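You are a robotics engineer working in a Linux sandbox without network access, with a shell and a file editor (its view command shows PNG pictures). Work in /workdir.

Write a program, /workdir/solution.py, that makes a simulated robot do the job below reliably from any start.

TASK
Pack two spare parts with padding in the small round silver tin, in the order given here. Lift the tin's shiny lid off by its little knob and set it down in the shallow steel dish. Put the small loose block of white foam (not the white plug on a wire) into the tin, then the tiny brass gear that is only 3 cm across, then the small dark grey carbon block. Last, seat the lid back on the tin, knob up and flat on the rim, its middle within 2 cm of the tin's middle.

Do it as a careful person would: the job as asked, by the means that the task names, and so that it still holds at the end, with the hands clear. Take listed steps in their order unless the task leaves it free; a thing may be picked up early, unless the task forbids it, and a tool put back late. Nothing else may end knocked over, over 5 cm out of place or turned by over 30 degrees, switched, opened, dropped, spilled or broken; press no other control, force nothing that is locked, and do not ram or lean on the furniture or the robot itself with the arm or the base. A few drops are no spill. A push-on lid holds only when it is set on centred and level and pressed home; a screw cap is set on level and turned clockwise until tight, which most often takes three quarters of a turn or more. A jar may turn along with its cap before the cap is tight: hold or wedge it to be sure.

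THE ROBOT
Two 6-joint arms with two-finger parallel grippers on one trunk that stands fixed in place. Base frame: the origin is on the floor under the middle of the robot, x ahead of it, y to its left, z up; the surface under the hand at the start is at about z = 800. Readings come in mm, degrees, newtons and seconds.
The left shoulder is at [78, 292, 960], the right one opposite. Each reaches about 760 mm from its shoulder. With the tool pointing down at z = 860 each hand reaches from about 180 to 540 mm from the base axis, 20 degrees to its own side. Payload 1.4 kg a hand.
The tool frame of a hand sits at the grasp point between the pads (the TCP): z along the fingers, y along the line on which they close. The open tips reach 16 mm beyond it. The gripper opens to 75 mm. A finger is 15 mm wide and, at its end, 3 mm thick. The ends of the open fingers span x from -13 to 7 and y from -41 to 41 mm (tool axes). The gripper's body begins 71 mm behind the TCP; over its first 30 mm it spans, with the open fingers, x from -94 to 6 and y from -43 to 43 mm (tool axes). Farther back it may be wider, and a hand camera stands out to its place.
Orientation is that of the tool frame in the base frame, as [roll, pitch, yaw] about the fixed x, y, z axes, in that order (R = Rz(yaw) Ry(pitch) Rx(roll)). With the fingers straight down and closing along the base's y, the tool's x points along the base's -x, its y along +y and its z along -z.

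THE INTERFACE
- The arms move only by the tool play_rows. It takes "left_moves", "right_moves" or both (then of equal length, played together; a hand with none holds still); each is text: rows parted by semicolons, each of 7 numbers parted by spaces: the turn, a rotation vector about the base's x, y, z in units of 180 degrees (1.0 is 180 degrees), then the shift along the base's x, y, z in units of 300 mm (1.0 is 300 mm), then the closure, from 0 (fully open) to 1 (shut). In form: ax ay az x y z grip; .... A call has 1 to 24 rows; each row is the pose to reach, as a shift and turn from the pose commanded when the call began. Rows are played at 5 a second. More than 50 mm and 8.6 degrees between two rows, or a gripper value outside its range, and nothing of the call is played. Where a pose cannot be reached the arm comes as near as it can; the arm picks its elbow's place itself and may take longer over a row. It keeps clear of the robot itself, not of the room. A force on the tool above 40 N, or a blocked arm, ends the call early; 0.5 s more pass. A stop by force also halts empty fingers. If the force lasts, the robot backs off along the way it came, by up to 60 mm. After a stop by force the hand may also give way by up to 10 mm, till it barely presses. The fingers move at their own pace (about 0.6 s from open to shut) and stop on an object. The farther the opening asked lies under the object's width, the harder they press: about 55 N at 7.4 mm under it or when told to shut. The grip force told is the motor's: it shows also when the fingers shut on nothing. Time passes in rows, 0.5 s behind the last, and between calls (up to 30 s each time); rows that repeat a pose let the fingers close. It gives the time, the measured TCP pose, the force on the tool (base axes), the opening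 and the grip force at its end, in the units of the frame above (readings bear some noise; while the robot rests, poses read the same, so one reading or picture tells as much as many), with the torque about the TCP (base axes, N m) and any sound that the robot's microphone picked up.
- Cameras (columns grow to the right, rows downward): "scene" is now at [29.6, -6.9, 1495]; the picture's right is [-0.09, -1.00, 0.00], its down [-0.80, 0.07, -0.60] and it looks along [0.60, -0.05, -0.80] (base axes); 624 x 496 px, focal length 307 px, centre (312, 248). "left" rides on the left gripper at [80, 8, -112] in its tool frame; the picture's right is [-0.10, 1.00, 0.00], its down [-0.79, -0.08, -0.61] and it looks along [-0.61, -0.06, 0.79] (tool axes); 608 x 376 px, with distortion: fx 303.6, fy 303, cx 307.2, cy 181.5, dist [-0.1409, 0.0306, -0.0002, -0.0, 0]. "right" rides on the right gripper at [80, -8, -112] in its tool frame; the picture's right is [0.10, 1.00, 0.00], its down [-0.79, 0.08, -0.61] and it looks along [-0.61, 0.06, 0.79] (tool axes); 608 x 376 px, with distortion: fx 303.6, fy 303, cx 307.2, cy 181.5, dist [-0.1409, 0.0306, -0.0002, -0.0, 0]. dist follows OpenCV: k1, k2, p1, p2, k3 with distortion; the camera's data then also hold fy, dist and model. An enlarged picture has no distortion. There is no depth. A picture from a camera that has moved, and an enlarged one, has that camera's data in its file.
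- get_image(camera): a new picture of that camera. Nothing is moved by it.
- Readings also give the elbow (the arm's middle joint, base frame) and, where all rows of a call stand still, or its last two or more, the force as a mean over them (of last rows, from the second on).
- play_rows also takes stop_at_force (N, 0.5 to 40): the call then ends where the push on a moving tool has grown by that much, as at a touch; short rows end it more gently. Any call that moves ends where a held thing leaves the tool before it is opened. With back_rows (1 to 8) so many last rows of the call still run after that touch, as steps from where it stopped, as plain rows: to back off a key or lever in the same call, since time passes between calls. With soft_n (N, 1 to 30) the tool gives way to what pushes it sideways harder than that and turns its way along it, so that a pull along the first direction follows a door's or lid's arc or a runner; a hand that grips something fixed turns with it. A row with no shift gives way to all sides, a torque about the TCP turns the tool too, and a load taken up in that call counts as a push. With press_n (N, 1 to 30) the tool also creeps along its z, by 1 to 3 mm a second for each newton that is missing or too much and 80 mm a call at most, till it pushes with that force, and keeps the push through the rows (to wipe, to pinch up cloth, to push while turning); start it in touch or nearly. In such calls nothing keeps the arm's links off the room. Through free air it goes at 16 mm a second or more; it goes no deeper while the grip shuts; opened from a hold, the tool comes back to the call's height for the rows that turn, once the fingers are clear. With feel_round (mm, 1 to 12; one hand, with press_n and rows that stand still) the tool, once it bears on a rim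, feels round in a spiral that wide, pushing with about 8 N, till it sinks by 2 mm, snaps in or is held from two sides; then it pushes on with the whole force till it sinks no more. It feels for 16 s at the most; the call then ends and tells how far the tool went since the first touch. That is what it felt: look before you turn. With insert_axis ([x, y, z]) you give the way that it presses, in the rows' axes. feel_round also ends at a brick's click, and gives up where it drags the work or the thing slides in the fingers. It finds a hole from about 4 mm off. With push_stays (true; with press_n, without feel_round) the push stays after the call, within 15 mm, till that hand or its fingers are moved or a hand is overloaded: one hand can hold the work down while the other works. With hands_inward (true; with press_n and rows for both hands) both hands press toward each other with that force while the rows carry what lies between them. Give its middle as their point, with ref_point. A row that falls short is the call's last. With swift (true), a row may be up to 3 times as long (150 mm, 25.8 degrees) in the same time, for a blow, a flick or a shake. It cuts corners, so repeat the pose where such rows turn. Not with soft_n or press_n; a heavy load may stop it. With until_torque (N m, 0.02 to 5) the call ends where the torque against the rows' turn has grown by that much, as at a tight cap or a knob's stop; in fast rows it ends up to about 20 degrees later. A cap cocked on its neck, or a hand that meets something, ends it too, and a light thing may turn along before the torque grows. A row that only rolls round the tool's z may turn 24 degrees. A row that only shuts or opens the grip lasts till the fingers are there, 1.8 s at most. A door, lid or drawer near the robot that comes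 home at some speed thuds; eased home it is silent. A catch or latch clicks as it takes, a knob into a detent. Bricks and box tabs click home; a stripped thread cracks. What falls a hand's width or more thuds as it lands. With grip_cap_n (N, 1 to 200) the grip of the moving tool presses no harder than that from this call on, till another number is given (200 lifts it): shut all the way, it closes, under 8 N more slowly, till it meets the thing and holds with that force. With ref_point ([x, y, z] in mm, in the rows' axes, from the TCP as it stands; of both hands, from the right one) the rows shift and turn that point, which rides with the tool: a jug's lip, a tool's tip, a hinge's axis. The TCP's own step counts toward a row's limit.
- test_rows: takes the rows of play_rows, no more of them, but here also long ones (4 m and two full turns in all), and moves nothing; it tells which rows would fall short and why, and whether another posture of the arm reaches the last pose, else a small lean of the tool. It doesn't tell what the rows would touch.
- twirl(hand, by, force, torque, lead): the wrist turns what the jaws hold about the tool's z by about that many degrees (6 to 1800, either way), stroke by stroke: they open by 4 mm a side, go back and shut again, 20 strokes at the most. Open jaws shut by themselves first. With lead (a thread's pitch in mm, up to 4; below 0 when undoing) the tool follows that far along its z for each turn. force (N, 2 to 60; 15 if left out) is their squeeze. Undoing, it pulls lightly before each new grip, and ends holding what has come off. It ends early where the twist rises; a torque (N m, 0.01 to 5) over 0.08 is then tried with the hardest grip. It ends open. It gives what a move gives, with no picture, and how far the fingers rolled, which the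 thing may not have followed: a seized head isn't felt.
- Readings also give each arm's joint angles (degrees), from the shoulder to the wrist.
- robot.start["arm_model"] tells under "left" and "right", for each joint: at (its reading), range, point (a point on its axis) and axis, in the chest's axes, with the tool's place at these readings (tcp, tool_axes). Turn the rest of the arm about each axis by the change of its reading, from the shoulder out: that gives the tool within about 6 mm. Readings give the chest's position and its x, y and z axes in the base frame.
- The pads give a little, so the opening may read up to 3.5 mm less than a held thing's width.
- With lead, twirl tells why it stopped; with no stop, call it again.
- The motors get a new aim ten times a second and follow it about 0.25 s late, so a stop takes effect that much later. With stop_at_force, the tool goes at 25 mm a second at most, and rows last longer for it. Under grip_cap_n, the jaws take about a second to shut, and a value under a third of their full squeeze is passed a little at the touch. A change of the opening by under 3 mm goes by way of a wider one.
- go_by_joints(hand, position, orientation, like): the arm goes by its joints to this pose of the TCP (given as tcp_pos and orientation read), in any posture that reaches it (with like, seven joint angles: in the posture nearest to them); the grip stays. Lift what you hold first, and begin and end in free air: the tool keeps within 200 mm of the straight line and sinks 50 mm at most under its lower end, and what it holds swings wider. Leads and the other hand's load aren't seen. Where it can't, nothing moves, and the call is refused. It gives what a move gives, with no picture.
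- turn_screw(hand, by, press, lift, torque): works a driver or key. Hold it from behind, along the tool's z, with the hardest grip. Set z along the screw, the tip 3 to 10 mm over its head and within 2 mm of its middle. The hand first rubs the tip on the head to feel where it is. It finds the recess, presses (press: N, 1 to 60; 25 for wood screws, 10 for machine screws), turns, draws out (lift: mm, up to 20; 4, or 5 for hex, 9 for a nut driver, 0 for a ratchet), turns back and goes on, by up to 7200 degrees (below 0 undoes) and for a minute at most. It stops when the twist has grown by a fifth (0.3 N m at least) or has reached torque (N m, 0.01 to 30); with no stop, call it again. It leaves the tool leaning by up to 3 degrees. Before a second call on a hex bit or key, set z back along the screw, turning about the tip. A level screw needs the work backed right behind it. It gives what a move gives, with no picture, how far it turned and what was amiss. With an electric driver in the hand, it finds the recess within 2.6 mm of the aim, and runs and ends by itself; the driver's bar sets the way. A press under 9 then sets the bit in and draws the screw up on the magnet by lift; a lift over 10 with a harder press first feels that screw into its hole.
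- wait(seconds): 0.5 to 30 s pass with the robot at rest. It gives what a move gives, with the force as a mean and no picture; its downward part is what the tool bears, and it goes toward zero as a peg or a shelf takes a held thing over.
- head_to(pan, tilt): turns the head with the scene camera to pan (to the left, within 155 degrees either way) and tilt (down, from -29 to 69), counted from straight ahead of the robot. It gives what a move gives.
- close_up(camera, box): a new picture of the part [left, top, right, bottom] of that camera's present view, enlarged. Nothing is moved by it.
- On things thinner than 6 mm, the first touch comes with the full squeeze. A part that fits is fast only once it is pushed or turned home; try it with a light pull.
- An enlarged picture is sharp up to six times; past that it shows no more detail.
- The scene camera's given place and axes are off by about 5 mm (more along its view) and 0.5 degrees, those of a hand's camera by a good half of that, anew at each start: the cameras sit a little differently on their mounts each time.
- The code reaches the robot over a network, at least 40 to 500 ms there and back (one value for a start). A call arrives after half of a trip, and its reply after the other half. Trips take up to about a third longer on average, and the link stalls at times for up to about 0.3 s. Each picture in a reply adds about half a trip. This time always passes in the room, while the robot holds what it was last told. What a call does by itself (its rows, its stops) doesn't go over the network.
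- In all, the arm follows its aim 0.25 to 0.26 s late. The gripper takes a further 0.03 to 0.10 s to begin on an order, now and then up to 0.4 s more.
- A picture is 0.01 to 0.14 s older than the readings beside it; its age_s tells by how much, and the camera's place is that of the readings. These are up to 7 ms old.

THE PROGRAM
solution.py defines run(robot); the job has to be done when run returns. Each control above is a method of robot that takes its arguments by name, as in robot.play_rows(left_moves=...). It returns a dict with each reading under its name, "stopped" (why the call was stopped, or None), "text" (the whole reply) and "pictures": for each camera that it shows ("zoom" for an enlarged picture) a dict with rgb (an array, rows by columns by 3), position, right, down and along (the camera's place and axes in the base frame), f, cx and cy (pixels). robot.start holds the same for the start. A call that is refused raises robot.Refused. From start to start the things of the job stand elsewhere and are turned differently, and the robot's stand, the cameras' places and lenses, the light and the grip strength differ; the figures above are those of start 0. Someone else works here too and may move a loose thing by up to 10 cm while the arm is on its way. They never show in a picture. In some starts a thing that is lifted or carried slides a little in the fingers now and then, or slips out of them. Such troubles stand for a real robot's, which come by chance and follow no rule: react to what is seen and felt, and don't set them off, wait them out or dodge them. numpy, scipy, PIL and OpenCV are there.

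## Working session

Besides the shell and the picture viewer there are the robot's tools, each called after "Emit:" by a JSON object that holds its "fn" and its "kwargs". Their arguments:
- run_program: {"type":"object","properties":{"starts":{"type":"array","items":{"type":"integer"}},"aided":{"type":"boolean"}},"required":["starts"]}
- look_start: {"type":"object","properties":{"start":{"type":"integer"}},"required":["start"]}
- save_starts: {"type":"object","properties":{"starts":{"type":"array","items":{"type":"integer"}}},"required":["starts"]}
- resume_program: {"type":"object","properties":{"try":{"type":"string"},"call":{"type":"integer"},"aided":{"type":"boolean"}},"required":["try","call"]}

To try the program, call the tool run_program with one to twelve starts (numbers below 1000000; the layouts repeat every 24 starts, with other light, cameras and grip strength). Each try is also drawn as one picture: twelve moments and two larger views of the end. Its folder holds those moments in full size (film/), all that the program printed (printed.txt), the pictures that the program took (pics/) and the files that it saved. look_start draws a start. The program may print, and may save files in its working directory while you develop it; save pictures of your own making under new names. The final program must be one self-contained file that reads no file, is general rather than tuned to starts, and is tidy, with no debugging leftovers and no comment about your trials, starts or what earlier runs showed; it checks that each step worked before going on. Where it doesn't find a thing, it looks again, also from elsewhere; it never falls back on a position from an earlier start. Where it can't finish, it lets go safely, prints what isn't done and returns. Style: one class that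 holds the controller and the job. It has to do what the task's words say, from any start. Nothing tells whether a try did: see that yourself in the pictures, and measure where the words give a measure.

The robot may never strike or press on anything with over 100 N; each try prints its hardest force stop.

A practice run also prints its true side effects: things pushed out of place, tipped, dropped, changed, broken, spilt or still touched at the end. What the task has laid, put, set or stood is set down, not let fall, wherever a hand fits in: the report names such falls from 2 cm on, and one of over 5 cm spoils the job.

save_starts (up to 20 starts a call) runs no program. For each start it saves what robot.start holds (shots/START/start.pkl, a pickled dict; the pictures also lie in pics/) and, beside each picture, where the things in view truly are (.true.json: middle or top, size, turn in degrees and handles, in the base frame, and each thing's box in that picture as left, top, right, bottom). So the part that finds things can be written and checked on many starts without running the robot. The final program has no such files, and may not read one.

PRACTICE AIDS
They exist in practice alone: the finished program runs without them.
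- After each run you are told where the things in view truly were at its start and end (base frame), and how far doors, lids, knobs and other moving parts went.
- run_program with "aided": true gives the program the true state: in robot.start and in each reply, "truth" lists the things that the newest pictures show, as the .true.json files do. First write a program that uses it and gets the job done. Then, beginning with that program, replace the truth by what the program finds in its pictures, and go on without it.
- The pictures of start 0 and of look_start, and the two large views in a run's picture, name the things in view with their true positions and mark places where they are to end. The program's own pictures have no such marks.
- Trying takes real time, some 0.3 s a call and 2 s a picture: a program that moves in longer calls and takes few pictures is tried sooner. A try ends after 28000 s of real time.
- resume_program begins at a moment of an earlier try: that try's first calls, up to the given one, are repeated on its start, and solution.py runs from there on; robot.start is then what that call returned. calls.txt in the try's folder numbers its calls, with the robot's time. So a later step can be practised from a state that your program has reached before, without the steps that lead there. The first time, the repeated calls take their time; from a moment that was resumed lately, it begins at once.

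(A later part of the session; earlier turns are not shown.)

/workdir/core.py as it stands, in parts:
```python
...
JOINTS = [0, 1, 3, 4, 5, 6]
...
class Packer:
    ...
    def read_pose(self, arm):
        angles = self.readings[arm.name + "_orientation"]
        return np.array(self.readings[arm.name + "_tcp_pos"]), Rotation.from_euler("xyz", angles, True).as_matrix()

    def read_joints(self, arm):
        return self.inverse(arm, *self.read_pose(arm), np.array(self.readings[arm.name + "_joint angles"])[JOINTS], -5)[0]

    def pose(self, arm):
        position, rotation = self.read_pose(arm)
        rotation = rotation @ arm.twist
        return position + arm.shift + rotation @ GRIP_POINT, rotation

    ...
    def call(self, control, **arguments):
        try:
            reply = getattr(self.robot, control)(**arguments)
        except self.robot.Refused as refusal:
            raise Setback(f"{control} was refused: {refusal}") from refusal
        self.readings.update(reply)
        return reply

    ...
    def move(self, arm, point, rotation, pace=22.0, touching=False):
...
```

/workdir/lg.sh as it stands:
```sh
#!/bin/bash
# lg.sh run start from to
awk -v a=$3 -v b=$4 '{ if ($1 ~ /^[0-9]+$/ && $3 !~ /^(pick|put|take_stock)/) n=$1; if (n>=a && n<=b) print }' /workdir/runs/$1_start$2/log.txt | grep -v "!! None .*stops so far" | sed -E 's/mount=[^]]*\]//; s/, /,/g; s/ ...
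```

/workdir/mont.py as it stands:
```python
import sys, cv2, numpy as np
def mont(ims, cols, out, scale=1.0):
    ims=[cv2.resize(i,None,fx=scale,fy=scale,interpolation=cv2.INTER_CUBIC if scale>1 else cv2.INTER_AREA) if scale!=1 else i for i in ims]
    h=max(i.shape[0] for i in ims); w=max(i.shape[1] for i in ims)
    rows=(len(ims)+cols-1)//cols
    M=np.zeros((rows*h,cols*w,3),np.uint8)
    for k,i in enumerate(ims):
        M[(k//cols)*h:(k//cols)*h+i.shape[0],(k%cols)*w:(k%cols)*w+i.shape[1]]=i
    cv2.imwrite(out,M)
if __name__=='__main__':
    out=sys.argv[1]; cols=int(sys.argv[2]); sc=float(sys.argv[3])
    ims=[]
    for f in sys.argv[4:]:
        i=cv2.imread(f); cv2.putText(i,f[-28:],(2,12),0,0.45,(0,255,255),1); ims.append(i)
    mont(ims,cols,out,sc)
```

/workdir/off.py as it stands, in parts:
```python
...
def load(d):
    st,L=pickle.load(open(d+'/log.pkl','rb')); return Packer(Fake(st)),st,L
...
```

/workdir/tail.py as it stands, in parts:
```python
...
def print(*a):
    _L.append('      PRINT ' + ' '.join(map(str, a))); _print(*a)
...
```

Emit:
{"fn": "run_program", "kwargs": {"starts": [18,16,1,13,22,5], "aided": true}}

```text
start 18: the program ran to its end; ended at 106 s after 63 calls; force stops 5, the hardest at 40 N; side effects: none; picture: runs/012_start18/film.png
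truly, at the start (base frame, mm): plug middle [460.0, -50.0, 853.0], turned 180.0 degrees; steel parts dish middle [582.0, -27.0, 821.0], turned -1.0 degrees; foam piece middle [425.0, -189.0, 809.0]; dross tin middle [460.0, -50.0, 820.0], turned 180.0 degrees; brass pinion middle [471.0, 159.0, 806.0], turned -117.0 degrees; carbon brush middle [526.0, 200.0, 804.0], turned 42.0 degrees; output shaft middle [446.0, -262.0, 850.0], turned to -0.0 degrees (shut -2.0, open 2.0); worm gearbox middle [466.0, -319.0, 859.0], turned -164.0 degrees; output shaft middle [619.0, -196.0, 850.0], turned to -0.0 degrees (shut -2.0, open 2.0); output shaft middle [568.0, -326.0, 850.0], turned to -0.0 degrees (shut -2.0, open 2.0); worm gearbox middle [625.0, -257.0, 859.0], turned -178.0 degrees
truly, at the end (base frame, mm): plug middle [578.0, -26.0, 827.0], turned 174.0 degrees; steel parts dish middle [582.0, -27.0, 821.0], turned -1.0 degrees; foam piece middle [425.0, -189.0, 809.0]; dross tin middle [460.0, -50.0, 820.0], turned 180.0 degrees; brass pinion middle [471.0, 159.0, 806.0], turned -117.0 degrees; carbon brush middle [526.0, 200.0, 804.0], turned 42.0 degrees; output shaft middle [619.0, -196.0, 850.0], turned to -0.0 degrees (shut -2.0, open 2.0); white connector middle [676.0, -182.0, 808.0], turned -108.0 degrees; output shaft middle [446.0, -262.0, 850.0], turned to -0.0 degrees (shut -2.0, open 2.0); worm gearbox middle [625.0, -257.0, 859.0], turned -178.0 degrees; sensor lead middle [770.0, -37.0, 812.0]; worm gearbox middle [466.0, -319.0, 859.0], turned -164.0 degrees; output shaft middle [568.0, -326.0, 850.0], turned to -0.0 degrees (shut -2.0, open 2.0); output shaft middle [780.0, -186.0, 850.0], turned to -0.0 degrees (shut -2.0, open 2.0);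 grease tub middle [774.0, 126.0, 838.0], turned 180.0 degrees; worm gearbox middle [771.0, -247.0, 859.0], turned 168.0 degrees
truly, parts that move: output shaft turns from -2 (shut) to 2 (open) degrees: -0 at the start, -0 to -0 on the way, -0 at the end; output shaft turns from -2 (shut) to 2 (open) degrees: -0 at the start, -0 to -0 on the way, -0 at the end; output shaft turns from -2 (shut) to 2 (open) degrees: -0 at the start, -0 to -0 on the way, -0 at the end; output shaft turns from -2 (shut) to 2 (open) degrees: -0 at the start, -0 to -0 on the way, -0 at the end; output shaft turns from -2 (shut) to 2 (open) degrees: 0 at the start, 0 to 0 on the way, 0 at the end; output shaft turns from -2 (shut) to 2 (open) degrees: -0 at the start, -0 to -0 on the way, -0 at the end; output shaft turns from -2 (shut) to 2 (open) degrees: -0 at the start, -0 to -0 on the way, -0 at the end
Setback: the lid is no longer where it was seen.
Setback: the dish is no longer where it was seen.
Setback: the right arm was stopped: stopped in row 2 (right hand): the force on the tool passed its limit at 40 N (the readings are from after the stop); the commanded pose is now the measured one.
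Setback: the right arm was stopped: stopped in row 3 (right hand): the force on the tool passed its limit at 40 N (the readings are from after the stop); the commanded pose is now the measured one.
Setback: the right arm was stopped: stopped in row 3 (right hand): the force on the tool passed its limit at 40 N (the readings are from after the stop); the commanded pose is now the measured one.
Setback: the right arm was stopped: stopped in row 2 (right hand): the force on the tool passed its limit at 40 N (the readings are from after the stop); the commanded pose is now the measured one.
While clearing the right hand: the right arm was stopped: stopped in row 3 (right hand): the force on the tool passed its limit at 40 N (the readings are from after the stop); the commanded pose is now the measured one.
Not done: the lid is not put in the dish.
Not done: the foam block is not put in the tin.
Not done: the brass gear is not put in the tin.
Not done: the carbon block is not put in the tin.
Not done: the lid is not put on the tin.

start 16: the program ran to its end; ended at 296 s after 154 calls; force stops 0; side effects: none; picture: runs/012_start16/film.png
truly, at the start (base frame, mm): plug middle [460.0, -50.0, 853.0], turned 180.0 degrees; steel parts dish middle [600.0, -80.0, 821.0], turned 180.0 degrees; foam piece middle [425.0, -189.0, 809.0]; dross tin middle [460.0, -50.0, 820.0], turned 180.0 degrees; brass pinion middle [514.0, 175.0, 806.0], turned -153.0 degrees; carbon brush middle [572.0, 109.0, 804.0], turned 177.0 degrees; output shaft middle [446.0, -262.0, 850.0], turned to -0.0 degrees (shut -2.0, open 2.0); worm gearbox middle [466.0, -319.0, 859.0], turned -164.0 degrees; output shaft middle [568.0, -326.0, 850.0], turned to -0.0 degrees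 (shut -2.0, open 2.0); output shaft middle [619.0, -196.0, 850.0], turned to -0.0 degrees (shut -2.0, open 2.0); worm gearbox middle [625.0, -257.0, 859.0], turned -178.0 degrees; worm gearbox middle [591.0, -383.0, 859.0], turned -162.0 degrees; worm gearbox middle [463.0, -504.0, 859.0], turned -80.0 degrees; output shaft middle [464.0, -507.0, 850.0], turned to 0.0 degrees (shut -2.0, open 2.0); white connector middle [676.0, -182.0, 808.0], turned -108.0 degrees
truly, at the end (base frame, mm): plug middle [460.0, -49.0, 853.0], turned -180.0 degrees; steel parts dish middle [600.0, -80.0, 821.0], turned 180.0 degrees; foam piece middle [450.0, -40.0, 813.0]; dross tin middle [460.0, -50.0, 820.0], turned -180.0 degrees; brass pinion middle [467.0, -57.0, 810.0], turned 166.0 degrees; carbon brush middle [463.0, -50.0, 824.0], turned 122.0 degrees; output shaft middle [446.0, -262.0, 850.0], turned to -0.0 degrees (shut -2.0, open 2.0); worm gearbox middle [466.0, -319.0, 859.0], turned -164.0 degrees; worm gearbox middle [463.0, -504.0, 859.0], turned -80.0 degrees; output shaft middle [382.0, -561.0, 850.0], turned to -0.0 degrees (shut -2.0, open 2.0); output shaft middle [464.0, -507.0, 850.0], turned to 0.0 degrees (shut -2.0, open 2.0); worm gearbox middle [371.0, -621.0, 859.0], turned 166.0 degrees; worm gearbox middle [591.0, -383.0, 859.0], turned -162.0 degrees; worm gearbox middle [625.0, -257.0, 859.0], turned -178.0 degrees; output shaft middle [619.0, -196.0, 850.0], turned to -0.0 degrees (shut -2.0, open 2.0); gear motor middle [494.0, -627.0, 922.0], turned -172.0 degrees
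truly, parts that move: output shaft turns from -2 (shut) to 2 (open) degrees: -0 at the start, -0 to -0 on the way, -0 at the end; output shaft turns from -2 (shut) to 2 (open) degrees: -0 at the start, -0 to -0 on the way, -0 at the end; output shaft turns from -2 (shut) to 2 (open) degrees: -0 at the start, -0 to -0 on the way, -0 at the end; output shaft turns from -2 (shut) to 2 (open) degrees: 0 at the start, 0 to 0 on the way, 0 at the end; output shaft turns from -2 (shut) to 2 (open) degrees: -0 at the start, -0 to -0 on the way, -0 at the end; output shaft turns from -2 (shut) to 2 (open) degrees: -0 at the start, -0 to -0 on the way, -0 at the end; output shaft turns from -2 (shut) to 2 (open) degrees: -0 at the start, -0 to -0 on the way, -0 at the end
The foam, the gear and the carbon block are in the tin, and the lid is on.

start 1: the program ran to its end; ended at 445 s after 268 calls; force stops 0; side effects: sink drain plug tipped; picture: runs/012_start1/film.png
truly, at the start (base frame, mm): plug middle [410.0, -50.0, 853.0], turned 180.0 degrees; steel parts dish middle [550.0, -80.0, 821.0], turned 180.0 degrees; foam piece middle [375.0, -189.0, 809.0]; dross tin middle [410.0, -50.0, 820.0], turned 180.0 degrees; brass pinion middle [338.0, -30.0, 806.0], turned 153.0 degrees; carbon brush middle [508.0, 72.0, 804.0], turned 44.0 degrees; output shaft middle [396.0, -262.0, 850.0], turned to -0.0 degrees (shut -2.0, open 2.0); worm gearbox middle [416.0, -319.0, 859.0], turned -164.0 degrees; output shaft middle [569.0, -196.0, 850.0], turned to -0.0 degrees (shut -2.0, open 2.0); output shaft middle [518.0, -326.0, 850.0], turned to -0.0 degrees (shut -2.0, open 2.0); shaft sleeve middle [644.0, 297.0, 820.0], turned -71.0 degrees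; worm gearbox middle [575.0, -257.0, 859.0], turned -178.0 degrees; shaft sleeve middle [645.0, 362.0, 820.0], turned -93.0 degrees; worm gearbox middle [541.0, -383.0, 859.0], turned -162.0 degrees; worm wheel middle [630.0, 510.0, 814.0], turned 180.0 degrees; white connector middle [626.0, -182.0, 808.0], turned -108.0 degrees
truly, at the end (base frame, mm): plug middle [462.0, -59.0, 835.0], turned -156.0 degrees; steel parts dish middle [550.0, -80.0, 821.0], turned 180.0 degrees; foam piece middle [400.0, -62.0, 813.0]; dross tin middle [410.0, -50.0, 820.0], turned 179.0 degrees; brass pinion middle [415.0, -41.0, 810.0], turned 37.0 degrees; carbon brush middle [416.0, -48.0, 823.0], turned 34.0 degrees; worm gearbox middle [416.0, -319.0, 859.0], turned -164.0 degrees; output shaft middle [396.0, -262.0, 850.0], turned to -0.0 degrees (shut -2.0, open 2.0); worm gearbox middle [413.0, -504.0, 859.0], turned -80.0 degrees; output shaft middle [414.0, -507.0, 850.0], turned to 0.0 degrees (shut -2.0, open 2.0); output shaft middle [332.0, -561.0, 850.0], turned to -0.0 degrees (shut -2.0, open 2.0); output shaft middle [518.0, -326.0, 850.0], turned to -0.0 degrees (shut -2.0, open 2.0); worm gearbox middle [541.0, -383.0, 859.0], turned -162.0 degrees; worm gearbox middle [321.0, -621.0, 859.0], turned 166.0 degrees; worm gearbox middle [575.0, -257.0, 859.0], turned -178.0 degrees; output shaft middle [569.0, -196.0, 850.0], turned to -0.0 degrees (shut -2.0, open 2.0)
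truly, parts that move: output shaft turns from -2 (shut) to 2 (open) degrees: -0 at the start, -0 to -0 on the way, -0 at the end; output shaft turns from -2 (shut) to 2 (open) degrees: -0 at the start, -0 to -0 on the way, -0 at the end; output shaft turns from -2 (shut) to 2 (open) degrees: -0 at the start, -0 to -0 on the way, -0 at the end; output shaft turns from -2 (shut) to 2 (open) degrees: 0 at the start, 0 to 0 on the way, 0 at the end; output shaft turns from -2 (shut) to 2 (open) degrees: -0 at the start, -0 to -0 on the way, -0 at the end; output shaft turns from -2 (shut) to 2 (open) degrees: -0 at the start, -0 to -0 on the way, -0 at the end; output shaft turns from -2 (shut) to 2 (open) degrees: -0 at the start, -0 to -0 on the way, -0 at the end; output shaft turns from -2 (shut) to 2 (open) degrees: -0 at the start, -0 to -0 on the way, -0 at the end
Setback: the lid slipped out of the fingers.
Setback: the lid is not to be seen.
Setback: the lid is not to be seen.
Setback: the lid is not to be seen.
Setback: the lid is not to be seen.
Setback: the lid is not to be seen.
Not done: the lid is not put on the tin.

start 13: the program ran to its end; ended at 288 s after 163 calls; force stops 0; side effects: foam bit on the floor; picture: runs/012_start13/film.png
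truly, at the start (base frame, mm): plug middle [360.0, 50.0, 853.0], turned -180.0 degrees; steel parts dish middle [500.0, 20.0, 821.0], turned 180.0 degrees; foam piece middle [325.0, -89.0, 809.0]; dross tin middle [360.0, 50.0, 820.0], turned -180.0 degrees; brass pinion middle [287.0, 225.0, 806.0], turned -135.0 degrees; carbon brush middle [447.0, 266.0, 804.0], turned -87.0 degrees; output shaft middle [364.0, -407.0, 850.0], turned to 0.0 degrees (shut -2.0, open 2.0); worm gearbox middle [363.0, -403.0, 859.0], turned -80.0 degrees; gear motor middle [395.0, -526.0, 922.0], turned -172.0 degrees; worm gearbox middle [491.0, -283.0, 859.0], turned -162.0 degrees; gear motor middle [512.0, -594.0, 922.0], turned -175.0 degrees; output shaft middle [282.0, -461.0, 850.0], turned to -0.0 degrees (shut -2.0, open 2.0); worm gearbox middle [271.0, -521.0, 859.0], turned 166.0 degrees; output shaft middle [469.0, -226.0, 850.0], turned to -0.0 degrees (shut -2.0, open 2.0); worm gearbox middle [636.0, -264.0, 859.0], turned -156.0 degrees; worm gearbox middle [367.0, -219.0, 859.0], turned -164.0 degrees
truly, at the end (base frame, mm): plug middle [358.0, 50.0, 853.0], turned 179.0 degrees; steel parts dish middle [500.0, 20.0, 821.0], turned -180.0 degrees; dross tin middle [360.0, 50.0, 820.0], turned -180.0 degrees; brass pinion middle [361.0, 55.0, 810.0], turned 113.0 degrees; carbon brush middle [360.0, 44.0, 820.0], turned -83.0 degrees; worm gearbox middle [363.0, -403.0, 859.0], turned -80.0 degrees; output shaft middle [364.0, -407.0, 850.0], turned to 0.0 degrees (shut -2.0, open 2.0); output shaft middle [282.0, -461.0, 850.0], turned to -0.0 degrees (shut -2.0, open 2.0); worm gearbox middle [367.0, -219.0, 859.0], turned -164.0 degrees; worm gearbox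 middle [271.0, -521.0, 859.0], turned 166.0 degrees; output shaft middle [346.0, -162.0, 850.0], turned to -0.0 degrees (shut -2.0, open 2.0); gear motor middle [395.0, -526.0, 922.0], turned -172.0 degrees; worm gearbox middle [491.0, -283.0, 859.0], turned -162.0 degrees; output shaft middle [469.0, -226.0, 850.0], turned to -0.0 degrees (shut -2.0, open 2.0); worm gearbox middle [525.0, -157.0, 859.0], turned -178.0 degrees; gear motor middle [385.0, -649.0, 922.0], turned -170.0 degrees
truly, parts that move: output shaft turns from -2 (shut) to 2 (open) degrees: 0 at the start, 0 to 0 on the way, 0 at the end; output shaft turns from -2 (shut) to 2 (open) degrees: -0 at the start, -0 to -0 on the way, -0 at the end; output shaft turns from -2 (shut) to 2 (open) degrees: -0 at the start, -0 to -0 on the way, -0 at the end; output shaft turns from -2 (shut) to 2 (open) degrees: -0 at the start, -0 to -0 on the way, -0 at the end; output shaft turns from -2 (shut) to 2 (open) degrees: -0 at the start, -0 to -0 on the way, -0 at the end; output shaft turns from -2 (shut) to 2 (open) degrees: -0 at the start, -0 to -0 on the way, -0 at the end; output shaft turns from -2 (shut) to 2 (open) degrees: -0 at the start, -0 to -0 on the way, -0 at the end
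The foam, the gear and the carbon block are in the tin, and the lid is on.

start 22: the program ran to its end; ended at 294 s after 146 calls; force stops 0; side effects: none; picture: runs/012_start22/film.png
truly, at the start (base frame, mm): plug middle [360.0, -50.0, 853.0], turned 180.0 degrees; steel parts dish middle [496.0, -59.0, 821.0], turned -89.0 degrees; foam piece middle [325.0, -189.0, 809.0]; dross tin middle [360.0, -50.0, 820.0], turned 180.0 degrees; brass pinion middle [401.0, 70.0, 806.0], turned 98.0 degrees; carbon brush middle [447.0, 150.0, 804.0], turned -65.0 degrees; output shaft middle [346.0, -262.0, 850.0], turned to -0.0 degrees (shut -2.0, open 2.0); worm gearbox middle [366.0, -319.0, 859.0], turned -164.0 degrees; output shaft middle [519.0, -196.0, 850.0], turned to -0.0 degrees (shut -2.0, open 2.0); worm gearbox middle [525.0, -257.0, 859.0], turned -178.0 degrees; worm gearbox middle [491.0, -383.0, 859.0], turned -162.0 degrees; shaft sleeve middle [594.0, 297.0, 820.0], turned -71.0 degrees; shaft sleeve middle [595.0, 362.0, 820.0], turned -93.0 degrees; white connector middle [576.0, -182.0, 808.0], turned -108.0 degrees; worm gearbox middle [363.0, -504.0, 859.0], turned -80.0 degrees; output shaft middle [364.0, -507.0, 850.0], turned to 0.0 degrees (shut -2.0, open 2.0)
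truly, at the end (base frame, mm): plug middle [359.0, -52.0, 853.0], turned -179.0 degrees; steel parts dish middle [496.0, -59.0, 821.0], turned -89.0 degrees; foam piece middle [376.0, -41.0, 813.0]; dross tin middle [361.0, -50.0, 820.0], turned -180.0 degrees; brass pinion middle [355.0, -52.0, 810.0], turned 142.0 degrees; carbon brush middle [363.0, -50.0, 823.0], turned -19.0 degrees; worm gearbox middle [366.0, -319.0, 859.0], turned -164.0 degrees; output shaft middle [346.0, -262.0, 850.0], turned to -0.0 degrees (shut -2.0, open 2.0); worm gearbox middle [363.0, -504.0, 859.0], turned -80.0 degrees; output shaft middle [364.0, -507.0, 850.0], turned to 0.0 degrees (shut -2.0, open 2.0); output shaft middle [468.0, -326.0, 850.0], turned to -0.0 degrees (shut -2.0, open 2.0); output shaft middle [282.0, -561.0, 850.0], turned to -0.0 degrees (shut -2.0, open 2.0); worm gearbox middle [491.0, -383.0, 859.0], turned -162.0 degrees; worm gearbox middle [271.0, -621.0, 859.0], turned 166.0 degrees; worm gearbox middle [525.0, -257.0, 859.0], turned -178.0 degrees; gear motor middle [394.0, -627.0, 922.0], turned -172.0 degrees
truly, parts that move: output shaft turns from -2 (shut) to 2 (open) degrees: -0 at the start, -0 to -0 on the way, -0 at the end; output shaft turns from -2 (shut) to 2 (open) degrees: -0 at the start, -0 to -0 on the way, -0 at the end; output shaft turns from -2 (shut) to 2 (open) degrees: 0 at the start, 0 to 0 on the way, 0 at the end; output shaft turns from -2 (shut) to 2 (open) degrees: -0 at the start, -0 to -0 on the way, -0 at the end; output shaft turns from -2 (shut) to 2 (open) degrees: -0 at the start, -0 to -0 on the way, -0 at the end; output shaft turns from -2 (shut) to 2 (open) degrees: -0 at the start, -0 to -0 on the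 way, -0 at the end
The foam, the gear and the carbon block are in the tin, and the lid is on.

start 5: the program ran to its end; ended at 256 s after 144 calls; force stops 0; side effects: none; picture: runs/012_start5/film.png
truly, at the start (base frame, mm): plug middle [460.0, 0.0, 853.0], turned 180.0 degrees; steel parts dish middle [595.0, 3.0, 821.0], turned 84.0 degrees; foam piece middle [425.0, -139.0, 809.0]; dross tin middle [460.0, 0.0, 820.0], turned 180.0 degrees; brass pinion middle [392.0, 239.0, 806.0], turned -92.0 degrees; carbon brush middle [619.0, 189.0, 804.0], turned 61.0 degrees; output shaft middle [446.0, -212.0, 850.0], turned to -0.0 degrees (shut -2.0, open 2.0); worm gearbox middle [466.0, -269.0, 859.0], turned -164.0 degrees; output shaft middle [619.0, -146.0, 850.0], turned to -0.0 degrees (shut -2.0, open 2.0); worm gearbox middle [625.0, -207.0, 859.0], turned -178.0 degrees; worm gearbox middle [463.0, -454.0, 859.0], turned -80.0 degrees; worm gearbox middle [591.0, -333.0, 859.0], turned -162.0 degrees
truly, at the end (base frame, mm): plug middle [459.0, 0.0, 853.0], turned 180.0 degrees; steel parts dish middle [595.0, 3.0, 821.0], turned 84.0 degrees; foam piece middle [451.0, -15.0, 813.0]; dross tin middle [460.0, 0.0, 820.0], turned 180.0 degrees; brass pinion middle [468.0, 1.0, 810.0], turned 173.0 degrees; carbon brush middle [462.0, 12.0, 829.0], turned 129.0 degrees; output shaft middle [382.0, -511.0, 850.0], turned to -0.0 degrees (shut -2.0, open 2.0); worm gearbox middle [466.0, -269.0, 859.0], turned -164.0 degrees; output shaft middle [446.0, -212.0, 850.0], turned to -0.0 degrees (shut -2.0, open 2.0); worm gearbox middle [463.0, -454.0, 859.0], turned -80.0 degrees; output shaft middle [464.0, -457.0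, 850.0], turned to 0.0 degrees (shut -2.0, open 2.0); worm gearbox middle [371.0, -571.0, 859.0], turned 166.0 degrees; output shaft middle [568.0, -276.0, 850.0], turned to -0.0 degrees (shut -2.0, open 2.0); worm gearbox middle [591.0, -333.0, 859.0], turned -162.0 degrees; gear motor middle [494.0, -577.0, 922.0], turned -172.0 degrees; worm gearbox middle [625.0, -207.0, 859.0], turned -178.0 degrees
truly, parts that move: output shaft turns from -2 (shut) to 2 (open) degrees: -0 at the start, -0 to -0 on the way, -0 at the end; output shaft turns from -2 (shut) to 2 (open) degrees: -0 at the start, -0 to -0 on the way, -0 at the end; output shaft turns from -2 (shut) to 2 (open) degrees: -0 at the start, -0 to -0 on the way, -0 at the end; output shaft turns from -2 (shut) to 2 (open) degrees: 0 at the start, 0 to 0 on the way, 0 at the end; output shaft turns from -2 (shut) to 2 (open) degrees: -0 at the start, -0 to -0 on the way, -0 at the end; output shaft turns from -2 (shut) to 2 (open) degrees: -0 at the start, -0 to -0 on the way, -0 at the end; output shaft turns from -2 (shut) to 2 (open) degrees: -0 at the start, -0 to -0 on the way, -0 at the end
The foam, the gear and the carbon block are in the tin, and the lid is on.
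```

```bash
cd /workdir && ./lg.sh 012 18 10 62 200 | sed -E 's/\[.stopped in.*//; s/; the commanded.*//; s/pie\[[^]]*\]//; s/tin\[[^]]*\] pin.*//; s/\(the readings.*//' | grep -v PRINT | head -75
```

```text
 10 18 move(right,[341,-127.1,975]) err=[-0.56,1.75,-2.18] op=75.3 ff=0.1 F=[-5.1,-3.8,-3.4]
 11 19 move(right,[341,-127.1,935]) err=[-3.1,-2,-3.8] op=75.3 ff=0.1 F=[2.2,1.8,1.8]
 12 19 look(right) -> view(46,160,[-10.8,-35.5,-4.9,3.6,1.4,0]) shift=[0,0,0] twist=[0,0,0]
 13 22 move(right,[298.9,-72.4,935]) err=[0.3,-0.26,-0.17] op=75.3 ff=0.1 F=[1.3,1.5,1.4]
 14 23 move(right,[298.9,-72.4,935]) err=[-0.26,-0.78,1.15] op=75.3 ff=0 F=[1.5,1.1,0.2]
 15 23 look(right) -> view(12,65,[-7.4,-7.7,-12.1,2.4,-0.6,-0.9]) shift=[0,0,0] twist=[0,0,0]
 16 28 move(right,[370.8,-189.3,935]) err=[-2.66,-0.84,-0.07] op=75.3 ff=0.1 F=[-4.3,-0.2,-1.6]
 17 29 move(right,[370.8,-189.3,935]) err=[1.59,1.1,-0.76] op=75.3 ff=0.2 F=[-4.1,-1.2,-1.1]
 18 29 look(right) -> view(536,591,[-3.4,-12.3,1.1,-2.2,6.8,-0.4]) shift=[-3.4,-12.3,1.1] twist=[-0.2,7.1,0.5]
 19 34 move(right,[450.4,-59.8,906.7]) err=[1.4,2.5,4] op=75.3 ff=0.1 F=[0.5,-0.1,2.2]
 20 35 move(right,[450.4,-59.8,906.7]) err=[1.25,-0.54,1.01] op=75.3 ff=0.1 F=[0.3,-0.3,1.3]
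 21 35 confirm(right,lid) -> EXC fit=[475,-38.8,840]0.00 score=0.08
 21 35 look(right) -> view(39,110,[2.4,-20.6,-8.7,3.4,1.2,3.4]) shift=[-3.4,-12.3,1.1] twist=[-0.2,7.1,0.5]
 29 42 take_stock(lid,dish)
 22 38 move(right,[451.6,-60.4,985],22.00) err=[-0.12,-0.51,-1.17] op=75.3 ff=0 F=[-0.4,-0.7,-1.9]
 23 41 move(right,[280,-340,1035]) err=[-2.63,-0.49,1.71] op=75.3 ff=0.1 F=[1,-1.3,-1.8]
 29 42 read_view(view)dish[582.9,-29.2,800]0.45 tin[463.9,-51.5,800] lid[463.9,-51.5,840]0.36 foam[425.5,-190,800]0.78 bras[475,159,800]0.83 carb[523.5,194.5,800]0.60 marks=
 39 67 pick(lid,dish) -> right
 29 42 plan_grasp(lid[463.9,-51.5,840],dish[582.9,-29.2,800]) -> {arm=right point=[463.9,-51.5,856] width=19.00 opening=37.00 pitch=27 axis=31.59 cost=2.91}
 30 51 set_opening(right,75.00) op=75.3 ff=0 F=[0.1,0.3,-2.7]
 31 54 move(right,[452.3,-58.6,975]) err=[-0.5,2.1,-3.2] op=75.3 ff=0 F=[-6.9,-5.2,-3.1]
 32 55 move(right,[452.3,-58.6,907.8]) err=[2.43,-0.87,-0.97] op=75.3 ff=0 F=[-1.1,-0.7,2.2]
 33 55 confirm(right,lid) -> [-1.4,0.7,0] fit=[462.5,-50.8,840]0.00 score=0.23
 33 55 look(right) -> view(515,574,[3.6,-5,-13.8,-0.3,0.2,0.1]) shift=[0.2,-17.3,-12.7] twist=[-0.1,7.5,0.3]
 34 58 set_opening(right,37.00) op=37.1 ff=0.1 F=[-1.9,-1.3,1.1]
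 35 60 move(right,[462.5,-50.8,880],12.00) err=[-0.81,-0.36,-0.5] op=37.1 ff=0 F=[-2.6,-2.7,0.5]
 36 60 confirm(right,lid) -> [0.5,0,0] fit=[463,-50.8,840]0.00 score=0.19
 36 60 look(right) -> view(461,522,[1.4,-2.2,-0.5,-0.1,0.1,-0.2]) shift=[1.6,-19.5,-13.2] twist=[0.1,7.6,0.5]
 37 63 move(right,[463,-50.8,856],6) err=[0.02,-1.58,0.98] op=37.1 ff=0 F=[1.4,0.5,3.9]
 38 66 set_opening(right,0) op=19.4 ff=30.2 F=[1.3,-0.6,3.2]
 39 67 move(right,[463.8,-50.2,885.6],16) err=[-0.61,-0.79,-0.7] op=19.4 ff=30.6 F=[-2.7,-1.5,-1.7]
 T plu[459,-51,879] tz818 
 41 70 put(right,dish) -> EXC
 39 67 plan_setting(right,dish[582.9,-29.2,800]) -> {point=[583.9,-28.7,831.6] way=[0,0,1] level=814.00 air=0 cost=1.97 hover=[583.9,-28.7,885.6]}
 40 70 move(right,[583.9,-28.7,885.6]) err=[1.5,-0.9,3.3] op=19.4 ff=30.6 F=[-12.4,-5.9,-3.5]
 T plu[558,-34,855]t5z873 tz818 
 41 70 confirm(right,dish) -> EXC fit=[595.2,-40.1,800]0.00 score=0.07
 41 70 look(right) -> view(7,15,[-0.5,5.6,-5.2,-0.9,0.8,-0.3]) shift=[1.6,-19.5,-13.2] twist=[0.1,7.6,0.5]
 T plu[558,-34,856]t5z873 tz818 
 49 78 take_stock(lid,dish)
 42 73 move(right,[585.4,-29.6,985],22.00) err=[0.71,1.72,1.16] op=19.4 ff=30.4 F=[-11.6,-5.7,-5.8]
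 T plu[563,-31,949]t4z965 tz818 
 43 77 move(right,[280,-340,1035]) err=[-3,-1,0.9] op=19.4 ff=30.6 F=[2.6,0.8,3.8]
 T plu[294,-322,1080]t4z1097 tz818 
 T plu[279,-321,1051]t10z1072 tz818 
 T plu[278,-321,1050]t10z1071 tz818 
 T plu[276,-320,1046]t11z1068 tz818 
 T plu[274,-320,1043]t12z1066 tz818 
 T plu[272,-320,1040]t12z1063 tz818 
 T plu[270,-320,1037]t13z1060 tz818 
 49 78 read_view(view)dish[582.9,-29.1,800]0.44 tin[461.9,-51.5,800]0.73 foam[425.5,-190,800]0.78 bras[475,159,800]0.83 carb[523.5,194.5,800]0.61 marks=[0,0]
 58 100 put(right,dish)
 49 78 plan_setting(right,dish[582.9,-29.1,800]) -> {point=[583.9,-28.6,831.6] way=[0,0,1] level=814.00 air=0 cost=2.62 hover=[583.9,-28.6,885.6]}
 50 86 move(right,[583.9,-28.6,975]) err=[4.4,5.3,8.6] op=19.3 ff=29.8 F=[-1.6,-0.9,-0.6]
 T plu[566,-29,933]t3z949 tz818 
 51 88 move(right,[583.9,-28.6,885.6]) err=[-0.2,1.7,-3.4] op=19.3 ff=30.8 F=[-4.6,-2.4,0]
 T plu[572,-25,873] tz818 
 52 88 confirm(right,dish) -> [0.5,0,0] fit=[583.4,-29.1,800]0.00 score=0.22
 52 88 look(right) -> view(266,322,[-6.7,1,-2.9,0,-0.1,-0]) shift=[-5.1,-18.5,-16.1] twist=[0.2,7.4,0.5]
 53 90 move(right,[584.4,-28.6,867.6],12.00) err=[0.5,3.3,-4.9] op=19.3 ff=30.1 F=[-8.6,-4.3,-2.3]
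 T plu[577,-23,856] tz818 
 54 92 move(right,[584.4,-28.6,867.6],3.00) err=[0.69,1.49,0.91] op=19.3 ff=30.1 F=[-5.6,-1.4,-2.3]
 T plu[577,-26,860] tz818 
 55 95 move(right,[584.4,-28.6,837.6]) err=[-1.2,1.2,-4.4] op=19.3 ff=30.2 F=[6.1,3.9,2]
 T plu[578,-25,828]t1z842 tz818 
 56 96 move(right,[584.4,-28.6,829.6]) err=[-1.2,0.2,3.4] op=19.3 ff=30 F=[5.5,4.2,2.8]
 T plu[578,-25,828] tz818 
 57 97 set_opening(right,44.00) op=44.2 ff=0.1 F=[5.4,4.3,2.1]
 T plu[578,-26,827] tz818 
 58 100 move(right,[584.4,-28.6,885.6]) err=[-0.1,2.5,-4] op=44.2 ff=0 F=[-7.5,-3,-2.2]
 59 101 take_stock(lid,dish) -> EXC
 59 101 move(right,[584.4,-26.1,890],22.00) -> EXC err=[-12.3,-5.3,-24.5] op=44.2 ff=0.1 F=[-1.6,-1,-2.2]
 !! stopped in row 2 (right hand): the force on the tool passed its limit at 40 N 
 60 102 take_stock(lid,dish) -> EXC
 60 102 move(right,[572.1,-31.4,890],22.00) -> EXC err=[-13.1,-5,-30.6] op=44.2 ff=0 F=[5.6,2.8,-3.1]
```

```bash
cd /workdir && cat > t13.py <<'EOF'
from off import *
P,st,L=load(sys.argv[1]); a,b=int(sys.argv[2]),int(sys.argv[3]); name=sys.argv[4]; what=sys.argv[5]
for i,(c,k,r,state) in enumerate(L[:b]):
    if i+1<a: continue
    T=[t for t in r.get('truth',[]) if t['name']==what]
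    print(i+1,c[:6],r['time'],r[name+'_tcp_pos'],r[name+'_orientation'],np.array(r[name+'_joint angles'])[JOINTS].tolist(),r[name+'_wrist_force'],T and (T[0]['centre'],T[0].get('tilt')))
EOF
python3 t13.py runs/012_start18 37 63 right plug | sed 's/, /,/g'
```

```text
37 play_r 63.3 [456.8,-35.7,878.7] [180.0,34.4,-148.1] [33.9,27.7,97.4,20.6,91.2,1.7] [1.4,0.5,3.9] ([460.0,-50.0,853.0],0)
38 play_r 65.8 [457.5,-33.5,879.2] [-179.7,35.0,-147.8] [34.2,27.6,97.7,19.7,91.4,1.6] [1.3,-0.6,3.2] ([460.0,-50.0,853.0],0)
39 play_r 67.3 [456.9,-34.3,906.5] [-179.7,35.0,-147.7] [34.1,25.5,94.2,25.3,91.4,1.5] [-2.7,-1.5,-1.7] ([459.0,-51.0,879.0],0)
40 play_r 70.1 [578.9,-12.6,910.5] [-179.8,35.1,-152.1] [29.2,56.6,41.1,47.3,90.9,1.0] [-12.4,-5.9,-3.5] ([558.0,-34.0,855.0],5)
41 get_im 70.1 [578.9,-12.6,910.5] [-179.8,35.1,-152.1] [29.2,56.6,41.1,47.3,90.9,1.0] [-12.4,-5.9,-3.5] ([558.0,-34.0,856.0],5)
42 play_r 73.0 [578.7,-11.4,1007.0] [180.0,42.6,-152.1] [29.3,52.3,30.1,55.1,91.0,1.0] [-11.6,-5.7,-5.8] ([563.0,-31.0,949.0],4)
43 play_r 76.7 [271.9,-321.5,1058.6] [-179.9,21.9,-179.1] [-6.5,-20.1,102.9,75.5,87.3,-6.8] [2.6,0.8,3.8] ([294.0,-322.0,1080.0],4)
44 head_t 77.8 [273.1,-321.6,1059.2] [-179.9,22.2,-179.1] [-6.5,-20.1,102.9,75.2,87.3,-6.8] [2.7,-0.1,3.1] ([279.0,-321.0,1051.0],10)
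45 get_im 77.8 [273.1,-321.6,1059.2] [-179.9,22.2,-179.1] [-6.5,-20.1,102.9,75.2,87.3,-6.8] [2.7,-0.1,3.1] ([278.0,-321.0,1050.0],10)
46 close_ 77.8 [273.1,-321.6,1059.2] [-179.9,22.2,-179.1] [-6.5,-20.1,102.9,75.2,87.3,-6.8] [2.7,-0.1,3.1] ([276.0,-320.0,1046.0],11)
47 close_ 77.8 [273.1,-321.6,1059.2] [-179.9,22.2,-179.1] [-6.5,-20.1,102.9,75.2,87.3,-6.8] [2.7,-0.1,3.1] ([274.0,-320.0,1043.0],12)
48 close_ 77.8 [273.1,-321.6,1059.2] [-179.9,22.2,-179.1] [-6.5,-20.1,102.9,75.2,87.3,-6.8] [2.7,-0.1,3.1] ([272.0,-320.0,1040.0],12)
49 close_ 77.8 [273.1,-321.6,1059.2] [-179.9,22.2,-179.1] [-6.5,-20.1,102.9,75.2,87.3,-6.8] [2.7,-0.1,3.1] ([270.0,-320.0,1037.0],13)
50 play_r 86.2 [580.9,-6.8,1004.4] [179.7,43.0,-152.6] [29.6,53.2,29.2,54.6,91.3,1.7] [-1.6,-0.9,-0.6] ([566.0,-29.0,933.0],3)
51 play_r 88.1 [577.3,-9.9,903.8] [179.6,34.9,-152.7] [29.4,56.7,42.3,46.2,90.8,1.7] [-4.6,-2.4,0.0] ([572.0,-25.0,873.0],0)
52 get_im 88.1 [577.3,-9.9,903.8] [179.6,34.9,-152.7] [29.4,56.7,42.3,46.2,90.8,1.7] [-4.6,-2.4,0.0] ([572.0,-25.0,873.0],0)
53 play_r 90.5 [585.2,-9.3,887.2] [179.7,34.7,-152.7] [29.1,59.8,40.0,45.5,90.8,1.5] [-8.6,-4.3,-2.3] ([577.0,-23.0,856.0],0)
54 play_r 92.3 [585.4,-11.1,893.0] [-179.9,34.6,-152.1] [28.9,59.9,38.6,47.0,90.8,0.9] [-5.6,-1.4,-2.3] ([577.0,-26.0,860.0],0)
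55 play_r 94.8 [583.6,-11.3,857.8] [-179.9,33.8,-152.1] [29.0,60.0,46.0,40.1,90.7,0.9] [6.1,3.9,2.0] ([578.0,-25.0,828.0],1)
56 play_r 95.8 [583.6,-12.4,857.5] [-180.0,34.2,-152.2] [28.9,59.2,47.7,38.9,90.6,0.9] [5.5,4.2,2.8] ([578.0,-25.0,828.0],0)
57 play_r 97.0 [584.6,-11.1,855.6] [-179.9,34.7,-151.6] [28.9,59.2,48.4,37.7,90.4,0.4] [5.4,4.3,2.1] ([578.0,-26.0,827.0],0)
58 play_r 99.5 [584.7,-10.1,906.1] [-180.0,34.3,-152.0] [29.0,61.2,32.9,51.5,90.6,0.8] [-7.5,-3.0,-2.2] ([578.0,-26.0,827.0],0)
59 play_r 100.6 [573.0,-15.1,890.4] [180.0,30.1,-151.9] [29.1,63.3,31.0,55.7,90.5,0.9] [-1.6,-1.0,-2.2] ([578.0,-26.0,827.0],0)
60 play_r 101.8 [560.3,-19.9,884.6] [-180.0,26.9,-151.8] [29.3,62.7,32.5,57.9,90.5,0.9] [5.6,2.8,-3.1] ([578.0,-26.0,827.0],0)
61 play_r 103.1 [551.9,-25.0,902.7] [-179.9,25.8,-151.8] [29.3,61.3,30.7,62.2,90.5,0.9] [6.8,3.3,1.4] ([578.0,-26.0,827.0],0)
62 play_r 104.2 [540.8,-30.1,892.0] [-180.0,22.4,-151.8] [29.3,61.6,31.7,64.3,90.4,1.0] [9.4,3.7,0.0] ([578.0,-26.0,827.0],0)
63 play_r 105.9 [532.0,-34.6,910.7] [-180.0,21.8,-151.8] [29.4,59.4,31.6,67.2,90.4,1.1] [12.3,6.7,2.1] ([578.0,-26.0,827.0],0)
```

View /workdir/runs/012_start18/film.png

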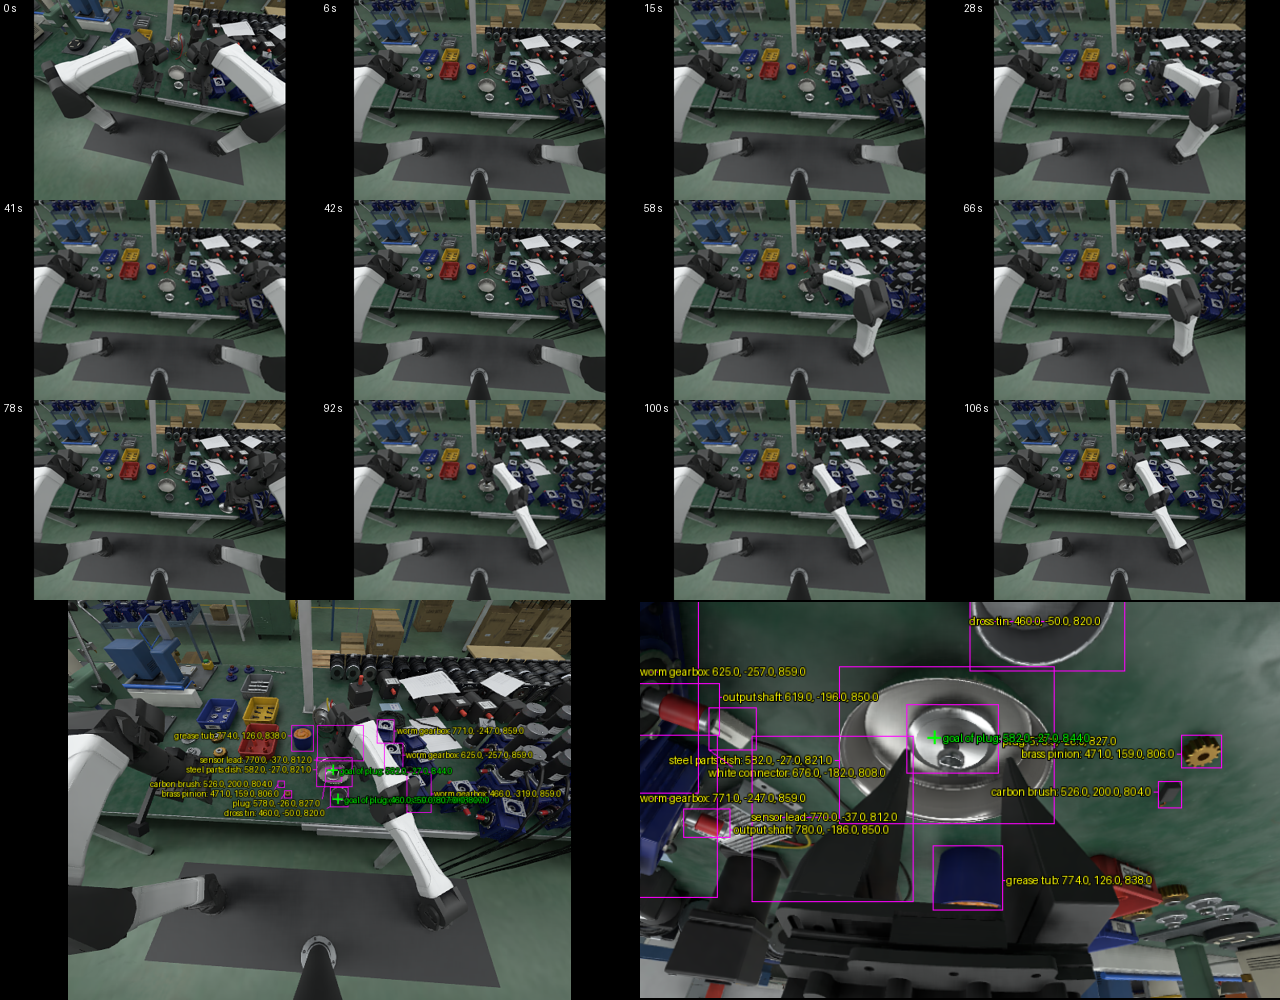

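```bash
cd /workdir && cat > exp.py <<'EOF'

def run(robot):
    np.set_printoptions(suppress=True, linewidth=250, precision=1)
    import pickle
    st = pickle.load(open('/workdir/runs/012_start18/log.pkl', 'rb'))[0]
    robot.start.setdefault('arm_model', st['arm_model'])
    robot.start['pictures'] = st['pictures']
    P = Packer(robot); arm = P.arms['right']; arm.closure = 1.0
    P.call('get_image', camera='right')
    def lid(r): return next((np.array(t['centre']), t.get('tilt')) for t in r['truth'] if t['name'] == 'plug')
    p, R = P.read_pose(arm); off = R.T @ (lid(robot.start)[0] - p)
    def show(tag):
        o = tag
        for k in range(5):
            r = P.readings if k == 0 else P.call('wait', seconds=0.5 if k < 4 else 3)
            p, R = P.read_pose(arm); c, t = lid(r)
            o += f" | {r['time']:.1f} {(c - p - R @ off).round().astype(int).tolist()} t{t}"
        print(o.replace(', ', ','), 'q', P.read_joints(arm)[1:4].round(), 'F', r['right_wrist_force'])
    R0 = P.pose(arm)[1]
    for tag, pt, pace in (('up', [455, -45, 960], 16), ('out', [560, -20, 950], 16), ('in', [380, -110, 950], 16), ('out fast', [560, -20, 950], 35),
                          ('down', [560, -20, 920], 16), ('in fast', [380, -110, 950], 35), ('out slow', [560, -20, 950], 6)):
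        P.move(arm, np.array(pt, float), R0, pace); show(tag)
EOF
cat core.py exp.py > solution.py
```

```text
(no output)
```

Emit:
{"fn": "resume_program", "kwargs": {"try": "012_start18", "call": 39, "aided": true}}

```text
start 18: the program ran to its end; ended at 139 s after 37 calls; force stops 0; side effects: sink drain plug is still touched; picture: runs/013_start18/film.png
truly, at the start (base frame, mm): plug middle [460.0, -50.0, 853.0], turned 180.0 degrees; steel parts dish middle [582.0, -27.0, 821.0], turned -1.0 degrees; foam piece middle [425.0, -189.0, 809.0]; dross tin middle [460.0, -50.0, 820.0], turned 180.0 degrees; brass pinion middle [471.0, 159.0, 806.0], turned -117.0 degrees; carbon brush middle [526.0, 200.0, 804.0], turned 42.0 degrees; output shaft middle [446.0, -262.0, 850.0], turned to -0.0 degrees (shut -2.0, open 2.0); worm gearbox middle [466.0, -319.0, 859.0], turned -164.0 degrees; output shaft middle [619.0, -196.0, 850.0], turned to -0.0 degrees (shut -2.0, open 2.0); output shaft middle [568.0, -326.0, 850.0], turned to -0.0 degrees (shut -2.0, open 2.0); worm gearbox middle [625.0, -257.0, 859.0], turned -178.0 degrees
truly, at the end (base frame, mm): plug middle [552.0, -37.0, 924.0], turned 177.0 degrees; steel parts dish middle [582.0, -27.0, 821.0], turned -1.0 degrees; foam piece middle [425.0, -189.0, 809.0]; dross tin middle [460.0, -50.0, 820.0], turned -180.0 degrees; brass pinion middle [471.0, 159.0, 806.0], turned -117.0 degrees; carbon brush middle [526.0, 200.0, 804.0], turned 42.0 degrees; output shaft middle [619.0, -196.0, 850.0], turned to -0.0 degrees (shut -2.0, open 2.0); white connector middle [676.0, -182.0, 808.0], turned -108.0 degrees; worm gearbox middle [625.0, -257.0, 859.0], turned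 -178.0 degrees; sensor lead middle [770.0, -37.0, 812.0]; output shaft middle [446.0, -262.0, 850.0], turned to -0.0 degrees (shut -2.0, open 2.0); output shaft middle [780.0, -186.0, 850.0], turned to -0.0 degrees (shut -2.0, open 2.0); grease tub middle [774.0, 126.0, 838.0], turned 180.0 degrees; output shaft middle [568.0, -326.0, 850.0], turned to -0.0 degrees (shut -2.0, open 2.0); worm gearbox middle [466.0, -319.0, 859.0], turned -164.0 degrees; phase lead middle [857.0, -18.0, 883.0]
truly, parts that move: output shaft turns from -2 (shut) to 2 (open) degrees: -0 at the start, -0 to -0 on the way, -0 at the end; output shaft turns from -2 (shut) to 2 (open) degrees: -0 at the start, -0 to -0 on the way, -0 at the end; output shaft turns from -2 (shut) to 2 (open) degrees: -0 at the start, -0 to -0 on the way, -0 at the end; output shaft turns from -2 (shut) to 2 (open) degrees: -0 at the start, -0 to -0 on the way, -0 at the end; output shaft turns from -2 (shut) to 2 (open) degrees: 0 at the start, 0 to 0 on the way, 0 at the end; output shaft turns from -2 (shut) to 2 (open) degrees: -0 at the start, -0 to -0 on the way, -0 at the end
up | 69.2 [-2,2,0] t1 | 70.3 [-2,2,-1] t1 | 71.3 [-2,2,-1] t1 | 72.4 [-1,2,-1] t1 | 76.0 [-1,2,-1] t1 q [20. 87. 38.] F [-0.3, 0.9, -2.3]
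out | 78.3 [-10,2,-9] t3 | 79.4 [-6,4,-1] t0 | 80.4 [-6,4,-2] t0 | 81.5 [-6,4,-2] t0 | 85.0 [-5,4,-2] t0 q [48. 46. 51.] F [-7.7, -4.4, -3.3]
in | 88.7 [0,2,0] t1 | 89.7 [0,2,0] t1 | 90.8 [0,2,0] t1 | 91.8 [0,2,0] t1 | 95.4 [0,2,0] t1 q [ -1. 114.  33.] F [2.7, 1.1, 0.6]
out fast | 98.4 [-13,0,-17] t4 | 99.5 [-6,4,-1] t1 | 100.5 [-6,4,-1] t1 | 101.6 [-6,4,-1] t1 | 105.2 [-6,4,-1] t1 q [48. 45. 52.] F [-9.7, -4.9, -4.0]
down | 106.4 [-4,3,-2] t2 | 107.5 [-4,3,-2] t2 | 108.5 [-4,3,-2] t2 | 109.6 [-4,3,-1] t2 | 113.2 [-4,3,-1] t2 q [48. 54. 44.] F [9.0, 4.6, 1.0]
in fast | 115.9 [0,1,1] t1 | 117.0 [0,1,0] t1 | 118.1 [0,2,0] t1 | 119.1 [0,2,0] t1 | 122.7 [0,2,1] t1 q [ -1. 113.  34.] F [3.9, 1.5, 1.0]
out slow | 131.8 [-6,3,-3] t1 | 132.8 [-6,3,-3] t1 | 133.9 [-6,3,-3] t1 | 134.9 [-6,3,-3] t1 | 138.5 [-6,3,-4] t1 q [49. 44. 52.] F [-8.8, -4.7, -3.5]
```

```bash
cd /workdir && cat > t14.py <<'EOF'
from off import *
import glob
for d in sorted(glob.glob('runs/012_*')+glob.glob('runs/011_*')):
    P,st,L=load(d); off=None; o=''; prev=None
    for i,(c,k,r,state) in enumerate(L):
        if c!='play_rows': continue
        name='left' if 'left_moves' in k else 'right'; arm=P.arms[name]; q0=np.array(P.readings[name+'_joint angles']); P.readings.update(r); q1=np.array(r[name+'_joint angles'])
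        p,R=P.read_pose(arm); held=r[name+'_finger_force']>8 and r[name+'_opening']>5
        if not held:
            if o: print(d[5:],o)
            off=None; o=''; continue
        if off is None:
            T=min(r['truth'],key=lambda t:np.linalg.norm(t['centre']-p)+1e3*(t['name'] not in('plug','brass pinion','carbon brush'))); what=T['name']; off=R.T@(T['centre']-p); o=f'{name[0]} {what[:5]}'
        T=[t for t in r['truth'] if t['name']==what]
        if T:
            e=T[0]['centre']-p-R@off; n=len(k[name+'_moves'].split(';'))
            o+=f' {e[2]:.0f}'+(f'(e{(q1-q0)[3]:.0f}/{n})' if abs((q1-q0)[3])>18 else '')
EOF
python3 t14.py
```

```text
011_start1 r plug -0 -1 -1(e-48/10) -1 -2 -1 -4 -4
011_start1 r brass 0 -0 4 3 3 4
011_start1 r carbo -0 -1(e-22/7) -1(e74/12) 0 1 2 2
011_start1 r plug -0 -1 -0(e51/10) 0 -0 -0
011_start5 l plug 0 -2 -3(e-48/10) -4 -3 -3 -3
011_start5 l brass -0 -0 -2(e-78/17) -3 -2 -2 -3
011_start5 l carbo 0 -0 -2 -3 -2 -1
011_start5 l plug -0 0 0(e57/10) 1 1 1
011_start8 r plug 0 -1 -0(e-32/10) -0 -0 0 0
011_start8 l brass 0 -0 -0(e-54/19) -2 -2 -0 -0 -1
011_start8 l carbo 0 -1 -2 -2 -1 -2
011_start8 r plug 0 -1 -2(e34/10) -1 -1 -1
012_start1 r plug -0 -0 0(e-47/10) -0 -1 0 0
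012_start1 l brass 0 -1 -1(e-36/24) -1 -2 -2 -2 -1
012_start1 r carbo -0 -1 1(e48/11) 1 1 1
012_start1 r plug 0 -1
012_start13 l plug 0 -0 -1(e-48/11) -0 -1 -0
012_start13 l brass -0 -0 -2(e-55/24) -2 -1 -1
012_start13 l carbo 0 -0 -3 -3 -3 -4
012_start13 l plug 0 -1 1(e46/10) 2 1 2
012_start16 r plug -0 0 -0(e-47/10) 0 -1 -0 -1 -0 0
012_start16 l brass 0 -0 -2 -3 -2 -2 -2
012_start16 l carbo 0 -1 -2 -2 -2 -2 -2
012_start16 r plug 0 -1 -0(e42/10) 0 1 1
012_start18 r plug 0 -1 -29(e-53/9) -31 45(e73/14) -44(e-74/14) -4 -5 -7 -4 -3
012_start22 r plug 0 -1 -1(e-40/10) -1 -1 -0
012_start22 l brass 0 -1 -1(e-36/11) -2 -1 -0
012_start22 l carbo 0 -0 -4(e-20/16) -6 -4 -5
012_start22 r plug 0 0 1(e40/10) 1 0 1
012_start5 l plug -0 -1 -1(e-49/10) -1 -0 -1
012_start5 l brass -0 -0 -4(e-75/22) -4 -4 -4
012_start5 l carbo 0 -0 -0 -1 0 1
012_start5 l plug -0 0 0(e50/10) 1 1 1
```

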